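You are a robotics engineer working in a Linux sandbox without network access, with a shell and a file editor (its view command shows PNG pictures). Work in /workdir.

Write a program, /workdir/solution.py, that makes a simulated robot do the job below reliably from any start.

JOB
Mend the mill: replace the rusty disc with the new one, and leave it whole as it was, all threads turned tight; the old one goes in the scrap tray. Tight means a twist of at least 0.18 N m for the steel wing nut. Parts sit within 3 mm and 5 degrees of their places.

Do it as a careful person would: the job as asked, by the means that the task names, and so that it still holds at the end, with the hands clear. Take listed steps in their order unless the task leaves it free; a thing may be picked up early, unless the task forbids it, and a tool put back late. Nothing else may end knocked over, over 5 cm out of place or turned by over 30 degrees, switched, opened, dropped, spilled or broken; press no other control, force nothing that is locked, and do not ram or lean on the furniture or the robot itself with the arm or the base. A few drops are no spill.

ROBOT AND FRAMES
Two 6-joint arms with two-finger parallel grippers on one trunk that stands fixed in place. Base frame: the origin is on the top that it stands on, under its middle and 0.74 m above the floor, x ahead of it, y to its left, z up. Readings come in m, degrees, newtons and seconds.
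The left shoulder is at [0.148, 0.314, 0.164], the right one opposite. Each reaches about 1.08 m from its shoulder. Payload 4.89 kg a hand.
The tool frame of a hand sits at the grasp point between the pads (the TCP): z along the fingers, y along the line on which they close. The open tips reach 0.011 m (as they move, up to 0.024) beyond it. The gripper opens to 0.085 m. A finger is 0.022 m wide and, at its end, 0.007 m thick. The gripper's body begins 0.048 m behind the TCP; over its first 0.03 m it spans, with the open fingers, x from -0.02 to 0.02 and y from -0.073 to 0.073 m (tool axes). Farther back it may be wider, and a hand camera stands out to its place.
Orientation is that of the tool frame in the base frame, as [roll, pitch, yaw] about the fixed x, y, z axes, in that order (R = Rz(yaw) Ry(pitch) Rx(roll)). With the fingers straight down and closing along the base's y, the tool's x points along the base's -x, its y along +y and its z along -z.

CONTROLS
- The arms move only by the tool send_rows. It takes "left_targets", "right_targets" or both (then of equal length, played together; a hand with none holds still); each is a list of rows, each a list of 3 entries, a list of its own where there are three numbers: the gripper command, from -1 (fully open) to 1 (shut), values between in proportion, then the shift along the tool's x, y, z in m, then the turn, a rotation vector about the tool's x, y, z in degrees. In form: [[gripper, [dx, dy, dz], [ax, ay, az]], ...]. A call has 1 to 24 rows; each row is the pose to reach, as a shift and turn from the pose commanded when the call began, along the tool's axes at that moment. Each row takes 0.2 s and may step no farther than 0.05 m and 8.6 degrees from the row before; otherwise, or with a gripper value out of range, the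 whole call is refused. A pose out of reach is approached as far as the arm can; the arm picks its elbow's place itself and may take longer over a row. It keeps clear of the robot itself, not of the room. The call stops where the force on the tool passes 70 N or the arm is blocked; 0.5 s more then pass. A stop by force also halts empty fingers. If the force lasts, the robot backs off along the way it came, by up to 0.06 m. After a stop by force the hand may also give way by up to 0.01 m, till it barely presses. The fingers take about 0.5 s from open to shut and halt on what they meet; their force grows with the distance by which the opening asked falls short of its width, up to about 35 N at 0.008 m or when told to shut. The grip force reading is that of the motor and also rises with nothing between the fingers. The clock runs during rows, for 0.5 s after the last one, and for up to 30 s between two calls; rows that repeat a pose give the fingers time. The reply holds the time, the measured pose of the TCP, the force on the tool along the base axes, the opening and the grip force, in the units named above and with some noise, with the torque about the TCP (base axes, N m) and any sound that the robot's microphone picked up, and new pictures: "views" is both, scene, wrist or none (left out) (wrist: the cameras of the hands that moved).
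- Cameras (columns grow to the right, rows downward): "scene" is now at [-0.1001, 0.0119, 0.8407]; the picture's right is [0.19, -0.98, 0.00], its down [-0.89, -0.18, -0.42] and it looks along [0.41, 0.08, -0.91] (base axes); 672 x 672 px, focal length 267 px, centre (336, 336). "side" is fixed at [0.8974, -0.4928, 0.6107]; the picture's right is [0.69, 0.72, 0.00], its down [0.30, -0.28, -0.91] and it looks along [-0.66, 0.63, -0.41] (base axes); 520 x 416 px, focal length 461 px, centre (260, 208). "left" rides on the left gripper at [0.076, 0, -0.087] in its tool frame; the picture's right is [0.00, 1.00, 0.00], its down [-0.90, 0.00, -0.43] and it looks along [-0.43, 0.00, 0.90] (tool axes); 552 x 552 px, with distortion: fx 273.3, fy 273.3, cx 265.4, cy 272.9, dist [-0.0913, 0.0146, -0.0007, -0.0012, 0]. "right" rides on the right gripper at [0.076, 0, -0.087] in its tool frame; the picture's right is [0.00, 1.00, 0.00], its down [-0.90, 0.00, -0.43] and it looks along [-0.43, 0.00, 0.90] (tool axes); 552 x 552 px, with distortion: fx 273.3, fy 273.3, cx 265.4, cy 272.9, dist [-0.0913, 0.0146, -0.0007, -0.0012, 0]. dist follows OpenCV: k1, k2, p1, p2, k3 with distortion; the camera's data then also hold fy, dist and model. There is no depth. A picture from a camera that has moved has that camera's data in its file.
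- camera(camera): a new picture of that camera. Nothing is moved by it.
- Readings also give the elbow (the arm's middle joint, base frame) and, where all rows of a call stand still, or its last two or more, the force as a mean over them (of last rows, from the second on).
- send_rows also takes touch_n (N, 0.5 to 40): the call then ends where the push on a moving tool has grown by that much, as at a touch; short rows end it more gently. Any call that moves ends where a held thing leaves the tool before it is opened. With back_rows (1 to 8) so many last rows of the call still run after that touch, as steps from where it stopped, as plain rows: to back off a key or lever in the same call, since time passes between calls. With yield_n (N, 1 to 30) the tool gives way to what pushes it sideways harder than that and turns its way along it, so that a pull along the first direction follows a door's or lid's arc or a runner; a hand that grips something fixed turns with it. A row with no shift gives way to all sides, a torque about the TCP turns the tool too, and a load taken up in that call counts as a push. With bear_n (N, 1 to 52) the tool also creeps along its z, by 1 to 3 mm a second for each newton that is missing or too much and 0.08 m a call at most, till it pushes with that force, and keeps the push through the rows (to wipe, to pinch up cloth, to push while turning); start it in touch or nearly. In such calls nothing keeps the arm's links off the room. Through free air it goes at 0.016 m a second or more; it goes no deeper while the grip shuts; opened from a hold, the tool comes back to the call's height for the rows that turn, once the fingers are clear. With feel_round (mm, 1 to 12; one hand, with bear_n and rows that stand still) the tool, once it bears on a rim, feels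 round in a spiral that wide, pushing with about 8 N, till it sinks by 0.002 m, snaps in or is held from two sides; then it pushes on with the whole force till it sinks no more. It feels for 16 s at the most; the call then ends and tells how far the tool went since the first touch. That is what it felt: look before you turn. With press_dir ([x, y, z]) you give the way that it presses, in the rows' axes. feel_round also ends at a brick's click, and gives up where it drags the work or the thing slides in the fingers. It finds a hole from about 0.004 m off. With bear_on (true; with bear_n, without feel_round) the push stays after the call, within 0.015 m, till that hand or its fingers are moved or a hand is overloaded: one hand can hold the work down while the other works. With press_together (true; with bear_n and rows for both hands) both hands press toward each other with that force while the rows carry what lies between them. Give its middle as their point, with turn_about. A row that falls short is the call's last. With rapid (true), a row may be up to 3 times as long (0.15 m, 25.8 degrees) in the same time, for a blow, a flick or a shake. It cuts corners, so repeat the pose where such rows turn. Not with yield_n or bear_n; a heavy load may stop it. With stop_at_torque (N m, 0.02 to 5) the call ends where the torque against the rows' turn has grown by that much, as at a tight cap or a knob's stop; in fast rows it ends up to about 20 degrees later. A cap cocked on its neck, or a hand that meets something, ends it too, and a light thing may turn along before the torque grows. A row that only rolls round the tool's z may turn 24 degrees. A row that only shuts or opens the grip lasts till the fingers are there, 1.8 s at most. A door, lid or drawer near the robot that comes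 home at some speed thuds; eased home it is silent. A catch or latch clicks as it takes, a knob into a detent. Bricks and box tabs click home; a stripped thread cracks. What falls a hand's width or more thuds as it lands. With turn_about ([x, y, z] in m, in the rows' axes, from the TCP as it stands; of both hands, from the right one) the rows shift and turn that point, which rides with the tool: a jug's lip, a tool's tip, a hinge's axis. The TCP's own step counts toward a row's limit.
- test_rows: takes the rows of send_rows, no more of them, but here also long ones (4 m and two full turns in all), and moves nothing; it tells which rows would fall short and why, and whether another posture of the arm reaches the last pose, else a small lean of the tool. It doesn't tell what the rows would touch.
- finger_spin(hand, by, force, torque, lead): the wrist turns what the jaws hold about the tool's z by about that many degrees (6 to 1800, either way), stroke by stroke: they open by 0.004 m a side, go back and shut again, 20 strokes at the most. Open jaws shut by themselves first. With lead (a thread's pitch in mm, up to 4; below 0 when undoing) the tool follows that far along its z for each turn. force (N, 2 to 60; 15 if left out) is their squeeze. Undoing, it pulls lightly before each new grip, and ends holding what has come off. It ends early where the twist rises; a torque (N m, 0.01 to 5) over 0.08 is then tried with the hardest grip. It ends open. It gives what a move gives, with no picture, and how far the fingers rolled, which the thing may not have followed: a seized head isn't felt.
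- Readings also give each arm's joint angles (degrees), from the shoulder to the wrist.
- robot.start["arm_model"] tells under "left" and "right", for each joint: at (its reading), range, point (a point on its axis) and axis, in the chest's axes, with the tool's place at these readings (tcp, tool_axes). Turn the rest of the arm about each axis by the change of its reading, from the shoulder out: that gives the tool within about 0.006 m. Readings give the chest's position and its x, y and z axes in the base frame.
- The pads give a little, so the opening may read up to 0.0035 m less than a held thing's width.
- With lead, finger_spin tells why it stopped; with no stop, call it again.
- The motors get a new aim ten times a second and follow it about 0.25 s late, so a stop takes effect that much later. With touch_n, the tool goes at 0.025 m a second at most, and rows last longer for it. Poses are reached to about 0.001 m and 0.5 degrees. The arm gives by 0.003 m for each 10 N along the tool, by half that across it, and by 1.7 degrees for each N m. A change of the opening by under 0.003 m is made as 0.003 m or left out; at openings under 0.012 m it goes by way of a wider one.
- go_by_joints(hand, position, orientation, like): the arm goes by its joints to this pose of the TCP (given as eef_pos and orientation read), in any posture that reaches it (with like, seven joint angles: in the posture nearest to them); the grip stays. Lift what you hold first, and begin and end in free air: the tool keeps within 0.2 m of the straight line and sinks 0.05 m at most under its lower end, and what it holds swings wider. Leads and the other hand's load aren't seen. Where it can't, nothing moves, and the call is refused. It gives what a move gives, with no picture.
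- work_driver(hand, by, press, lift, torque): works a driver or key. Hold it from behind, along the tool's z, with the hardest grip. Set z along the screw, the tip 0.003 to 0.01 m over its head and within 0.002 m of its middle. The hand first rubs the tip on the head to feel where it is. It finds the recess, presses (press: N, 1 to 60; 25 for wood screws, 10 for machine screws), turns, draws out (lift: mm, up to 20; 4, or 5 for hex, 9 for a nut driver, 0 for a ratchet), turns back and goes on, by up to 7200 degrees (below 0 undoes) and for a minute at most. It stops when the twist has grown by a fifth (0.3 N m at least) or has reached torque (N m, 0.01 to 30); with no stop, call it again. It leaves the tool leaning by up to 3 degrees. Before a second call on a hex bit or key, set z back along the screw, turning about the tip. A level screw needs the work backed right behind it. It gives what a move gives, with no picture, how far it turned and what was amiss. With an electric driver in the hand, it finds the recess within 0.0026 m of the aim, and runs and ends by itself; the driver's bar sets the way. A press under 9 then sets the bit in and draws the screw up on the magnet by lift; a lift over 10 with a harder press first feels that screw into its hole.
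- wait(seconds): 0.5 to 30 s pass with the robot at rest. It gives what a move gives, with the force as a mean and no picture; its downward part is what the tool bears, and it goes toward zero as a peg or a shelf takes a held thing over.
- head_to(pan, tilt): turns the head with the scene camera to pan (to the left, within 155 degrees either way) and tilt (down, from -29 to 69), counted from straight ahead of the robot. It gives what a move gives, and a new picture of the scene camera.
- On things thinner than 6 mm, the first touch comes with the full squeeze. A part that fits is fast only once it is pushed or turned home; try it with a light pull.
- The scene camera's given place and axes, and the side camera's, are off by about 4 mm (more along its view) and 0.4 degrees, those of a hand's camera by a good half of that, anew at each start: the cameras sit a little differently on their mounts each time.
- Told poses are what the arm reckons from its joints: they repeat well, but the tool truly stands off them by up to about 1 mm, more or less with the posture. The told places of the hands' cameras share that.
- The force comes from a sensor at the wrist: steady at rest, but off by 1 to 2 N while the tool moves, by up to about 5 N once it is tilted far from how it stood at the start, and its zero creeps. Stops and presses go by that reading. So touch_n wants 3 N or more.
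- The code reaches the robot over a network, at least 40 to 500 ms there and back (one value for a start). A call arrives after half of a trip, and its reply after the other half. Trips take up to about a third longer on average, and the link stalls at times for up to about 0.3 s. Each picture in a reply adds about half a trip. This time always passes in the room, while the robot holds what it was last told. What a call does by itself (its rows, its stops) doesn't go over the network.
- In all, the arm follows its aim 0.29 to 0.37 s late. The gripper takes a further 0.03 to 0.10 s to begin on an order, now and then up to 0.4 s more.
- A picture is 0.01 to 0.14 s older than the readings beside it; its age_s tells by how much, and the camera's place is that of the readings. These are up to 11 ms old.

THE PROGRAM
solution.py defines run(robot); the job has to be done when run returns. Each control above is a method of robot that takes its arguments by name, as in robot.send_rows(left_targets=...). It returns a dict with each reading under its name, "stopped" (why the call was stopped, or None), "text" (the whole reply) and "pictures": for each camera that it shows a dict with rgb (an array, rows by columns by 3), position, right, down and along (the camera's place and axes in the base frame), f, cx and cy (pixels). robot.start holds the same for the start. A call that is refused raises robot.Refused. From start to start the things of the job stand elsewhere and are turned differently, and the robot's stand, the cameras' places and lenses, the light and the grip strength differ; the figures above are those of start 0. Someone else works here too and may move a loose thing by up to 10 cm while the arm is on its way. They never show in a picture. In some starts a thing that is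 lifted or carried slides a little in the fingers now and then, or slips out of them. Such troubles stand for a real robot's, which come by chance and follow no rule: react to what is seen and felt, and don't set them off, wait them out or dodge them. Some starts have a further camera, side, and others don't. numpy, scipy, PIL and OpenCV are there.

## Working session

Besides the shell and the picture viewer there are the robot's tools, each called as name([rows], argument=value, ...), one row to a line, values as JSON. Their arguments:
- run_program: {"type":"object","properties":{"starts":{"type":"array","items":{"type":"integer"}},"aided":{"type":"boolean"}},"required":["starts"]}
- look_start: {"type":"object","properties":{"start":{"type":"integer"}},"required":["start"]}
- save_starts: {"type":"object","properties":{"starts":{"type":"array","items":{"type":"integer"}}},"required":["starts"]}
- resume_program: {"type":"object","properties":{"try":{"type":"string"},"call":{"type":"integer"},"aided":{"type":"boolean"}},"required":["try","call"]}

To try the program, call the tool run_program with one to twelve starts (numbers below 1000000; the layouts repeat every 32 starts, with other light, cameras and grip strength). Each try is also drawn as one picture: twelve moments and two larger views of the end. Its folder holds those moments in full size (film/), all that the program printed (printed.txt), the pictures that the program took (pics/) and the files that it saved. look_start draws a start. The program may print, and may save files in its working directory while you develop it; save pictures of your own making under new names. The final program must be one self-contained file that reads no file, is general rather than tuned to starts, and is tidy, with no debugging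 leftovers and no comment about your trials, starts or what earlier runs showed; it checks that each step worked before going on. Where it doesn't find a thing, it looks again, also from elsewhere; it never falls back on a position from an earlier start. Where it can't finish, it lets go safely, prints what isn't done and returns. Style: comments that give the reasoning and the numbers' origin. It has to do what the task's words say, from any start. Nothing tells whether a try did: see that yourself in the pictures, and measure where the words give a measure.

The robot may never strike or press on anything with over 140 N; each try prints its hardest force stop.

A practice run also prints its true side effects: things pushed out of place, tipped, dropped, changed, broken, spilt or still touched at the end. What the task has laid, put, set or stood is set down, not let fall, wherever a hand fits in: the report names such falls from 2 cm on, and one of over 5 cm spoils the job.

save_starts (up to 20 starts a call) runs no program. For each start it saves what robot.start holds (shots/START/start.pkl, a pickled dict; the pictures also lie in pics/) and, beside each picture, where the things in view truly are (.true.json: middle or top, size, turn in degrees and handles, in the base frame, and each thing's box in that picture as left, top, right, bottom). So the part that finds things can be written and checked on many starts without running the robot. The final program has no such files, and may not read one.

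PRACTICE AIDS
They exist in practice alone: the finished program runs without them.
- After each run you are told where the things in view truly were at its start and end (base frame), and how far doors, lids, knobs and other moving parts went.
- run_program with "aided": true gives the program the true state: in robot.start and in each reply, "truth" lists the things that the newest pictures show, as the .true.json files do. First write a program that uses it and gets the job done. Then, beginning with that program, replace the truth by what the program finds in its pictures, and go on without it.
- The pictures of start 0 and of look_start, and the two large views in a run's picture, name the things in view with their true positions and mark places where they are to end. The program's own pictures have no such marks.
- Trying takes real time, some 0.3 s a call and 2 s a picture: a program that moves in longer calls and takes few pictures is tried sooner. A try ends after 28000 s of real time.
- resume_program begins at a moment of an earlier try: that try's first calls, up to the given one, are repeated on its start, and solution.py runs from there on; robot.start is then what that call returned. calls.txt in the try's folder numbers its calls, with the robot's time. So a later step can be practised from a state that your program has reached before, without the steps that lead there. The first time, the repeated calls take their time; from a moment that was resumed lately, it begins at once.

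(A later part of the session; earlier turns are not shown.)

View /tmp/s.png

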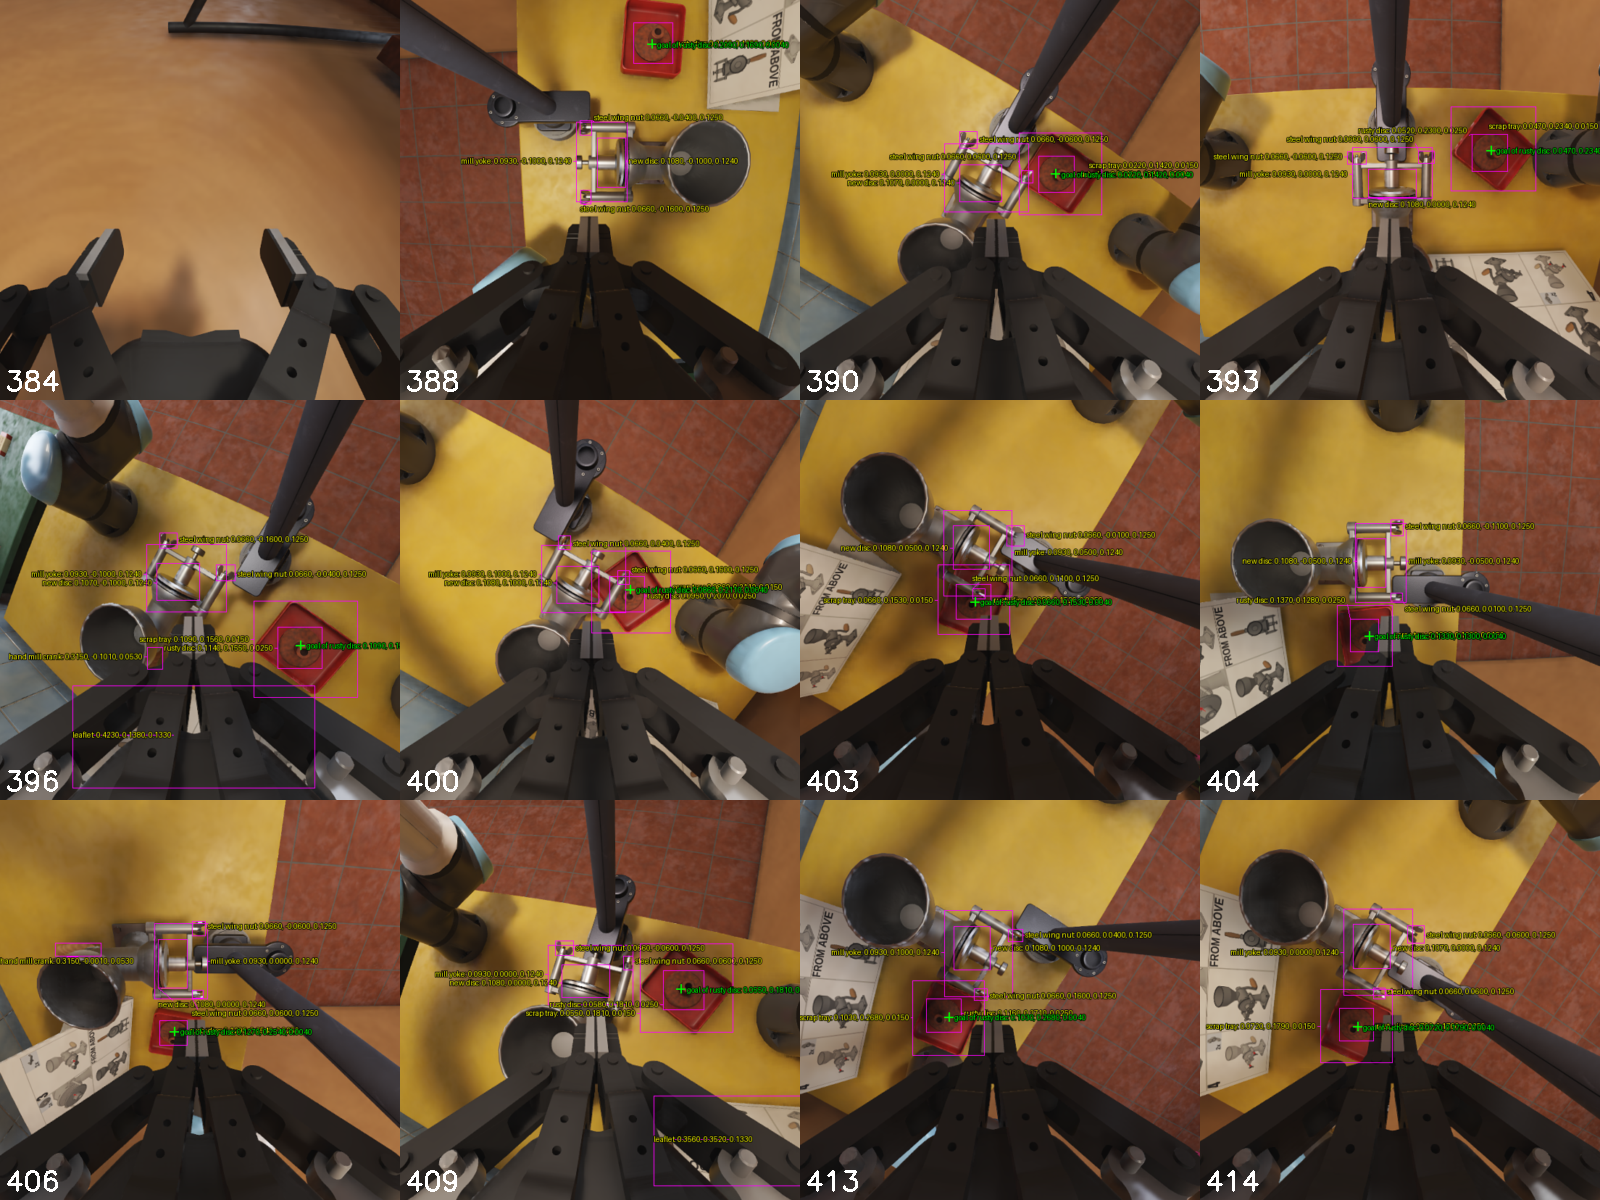

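```bash
cd /workdir && python3 -c "
import cv2,glob,numpy as np
f=sorted(glob.glob('runs/058_start384/pics/*_left.png'),key=lambda f:int(f.split('/')[-1].split('_')[0]))[-1]
a=cv2.imread(f);b=cv2.resize(cv2.imread('runs/058_start384/film.png')[600:1000,120:520],(552,552))
cv2.imwrite('/tmp/s.png',np.hstack([a,b]))"
```

```text
(no output)
```

View /tmp/s.png

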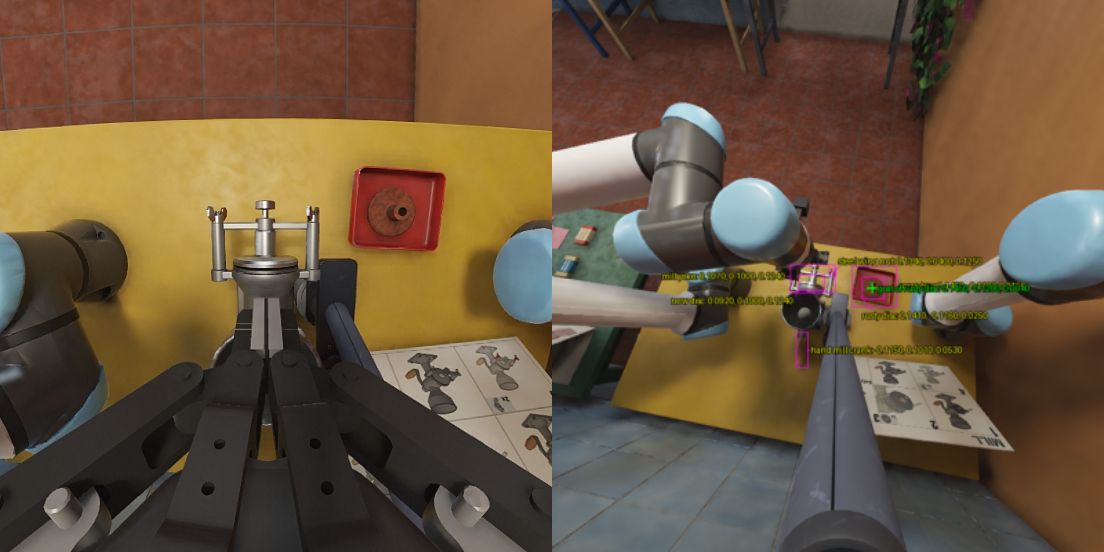

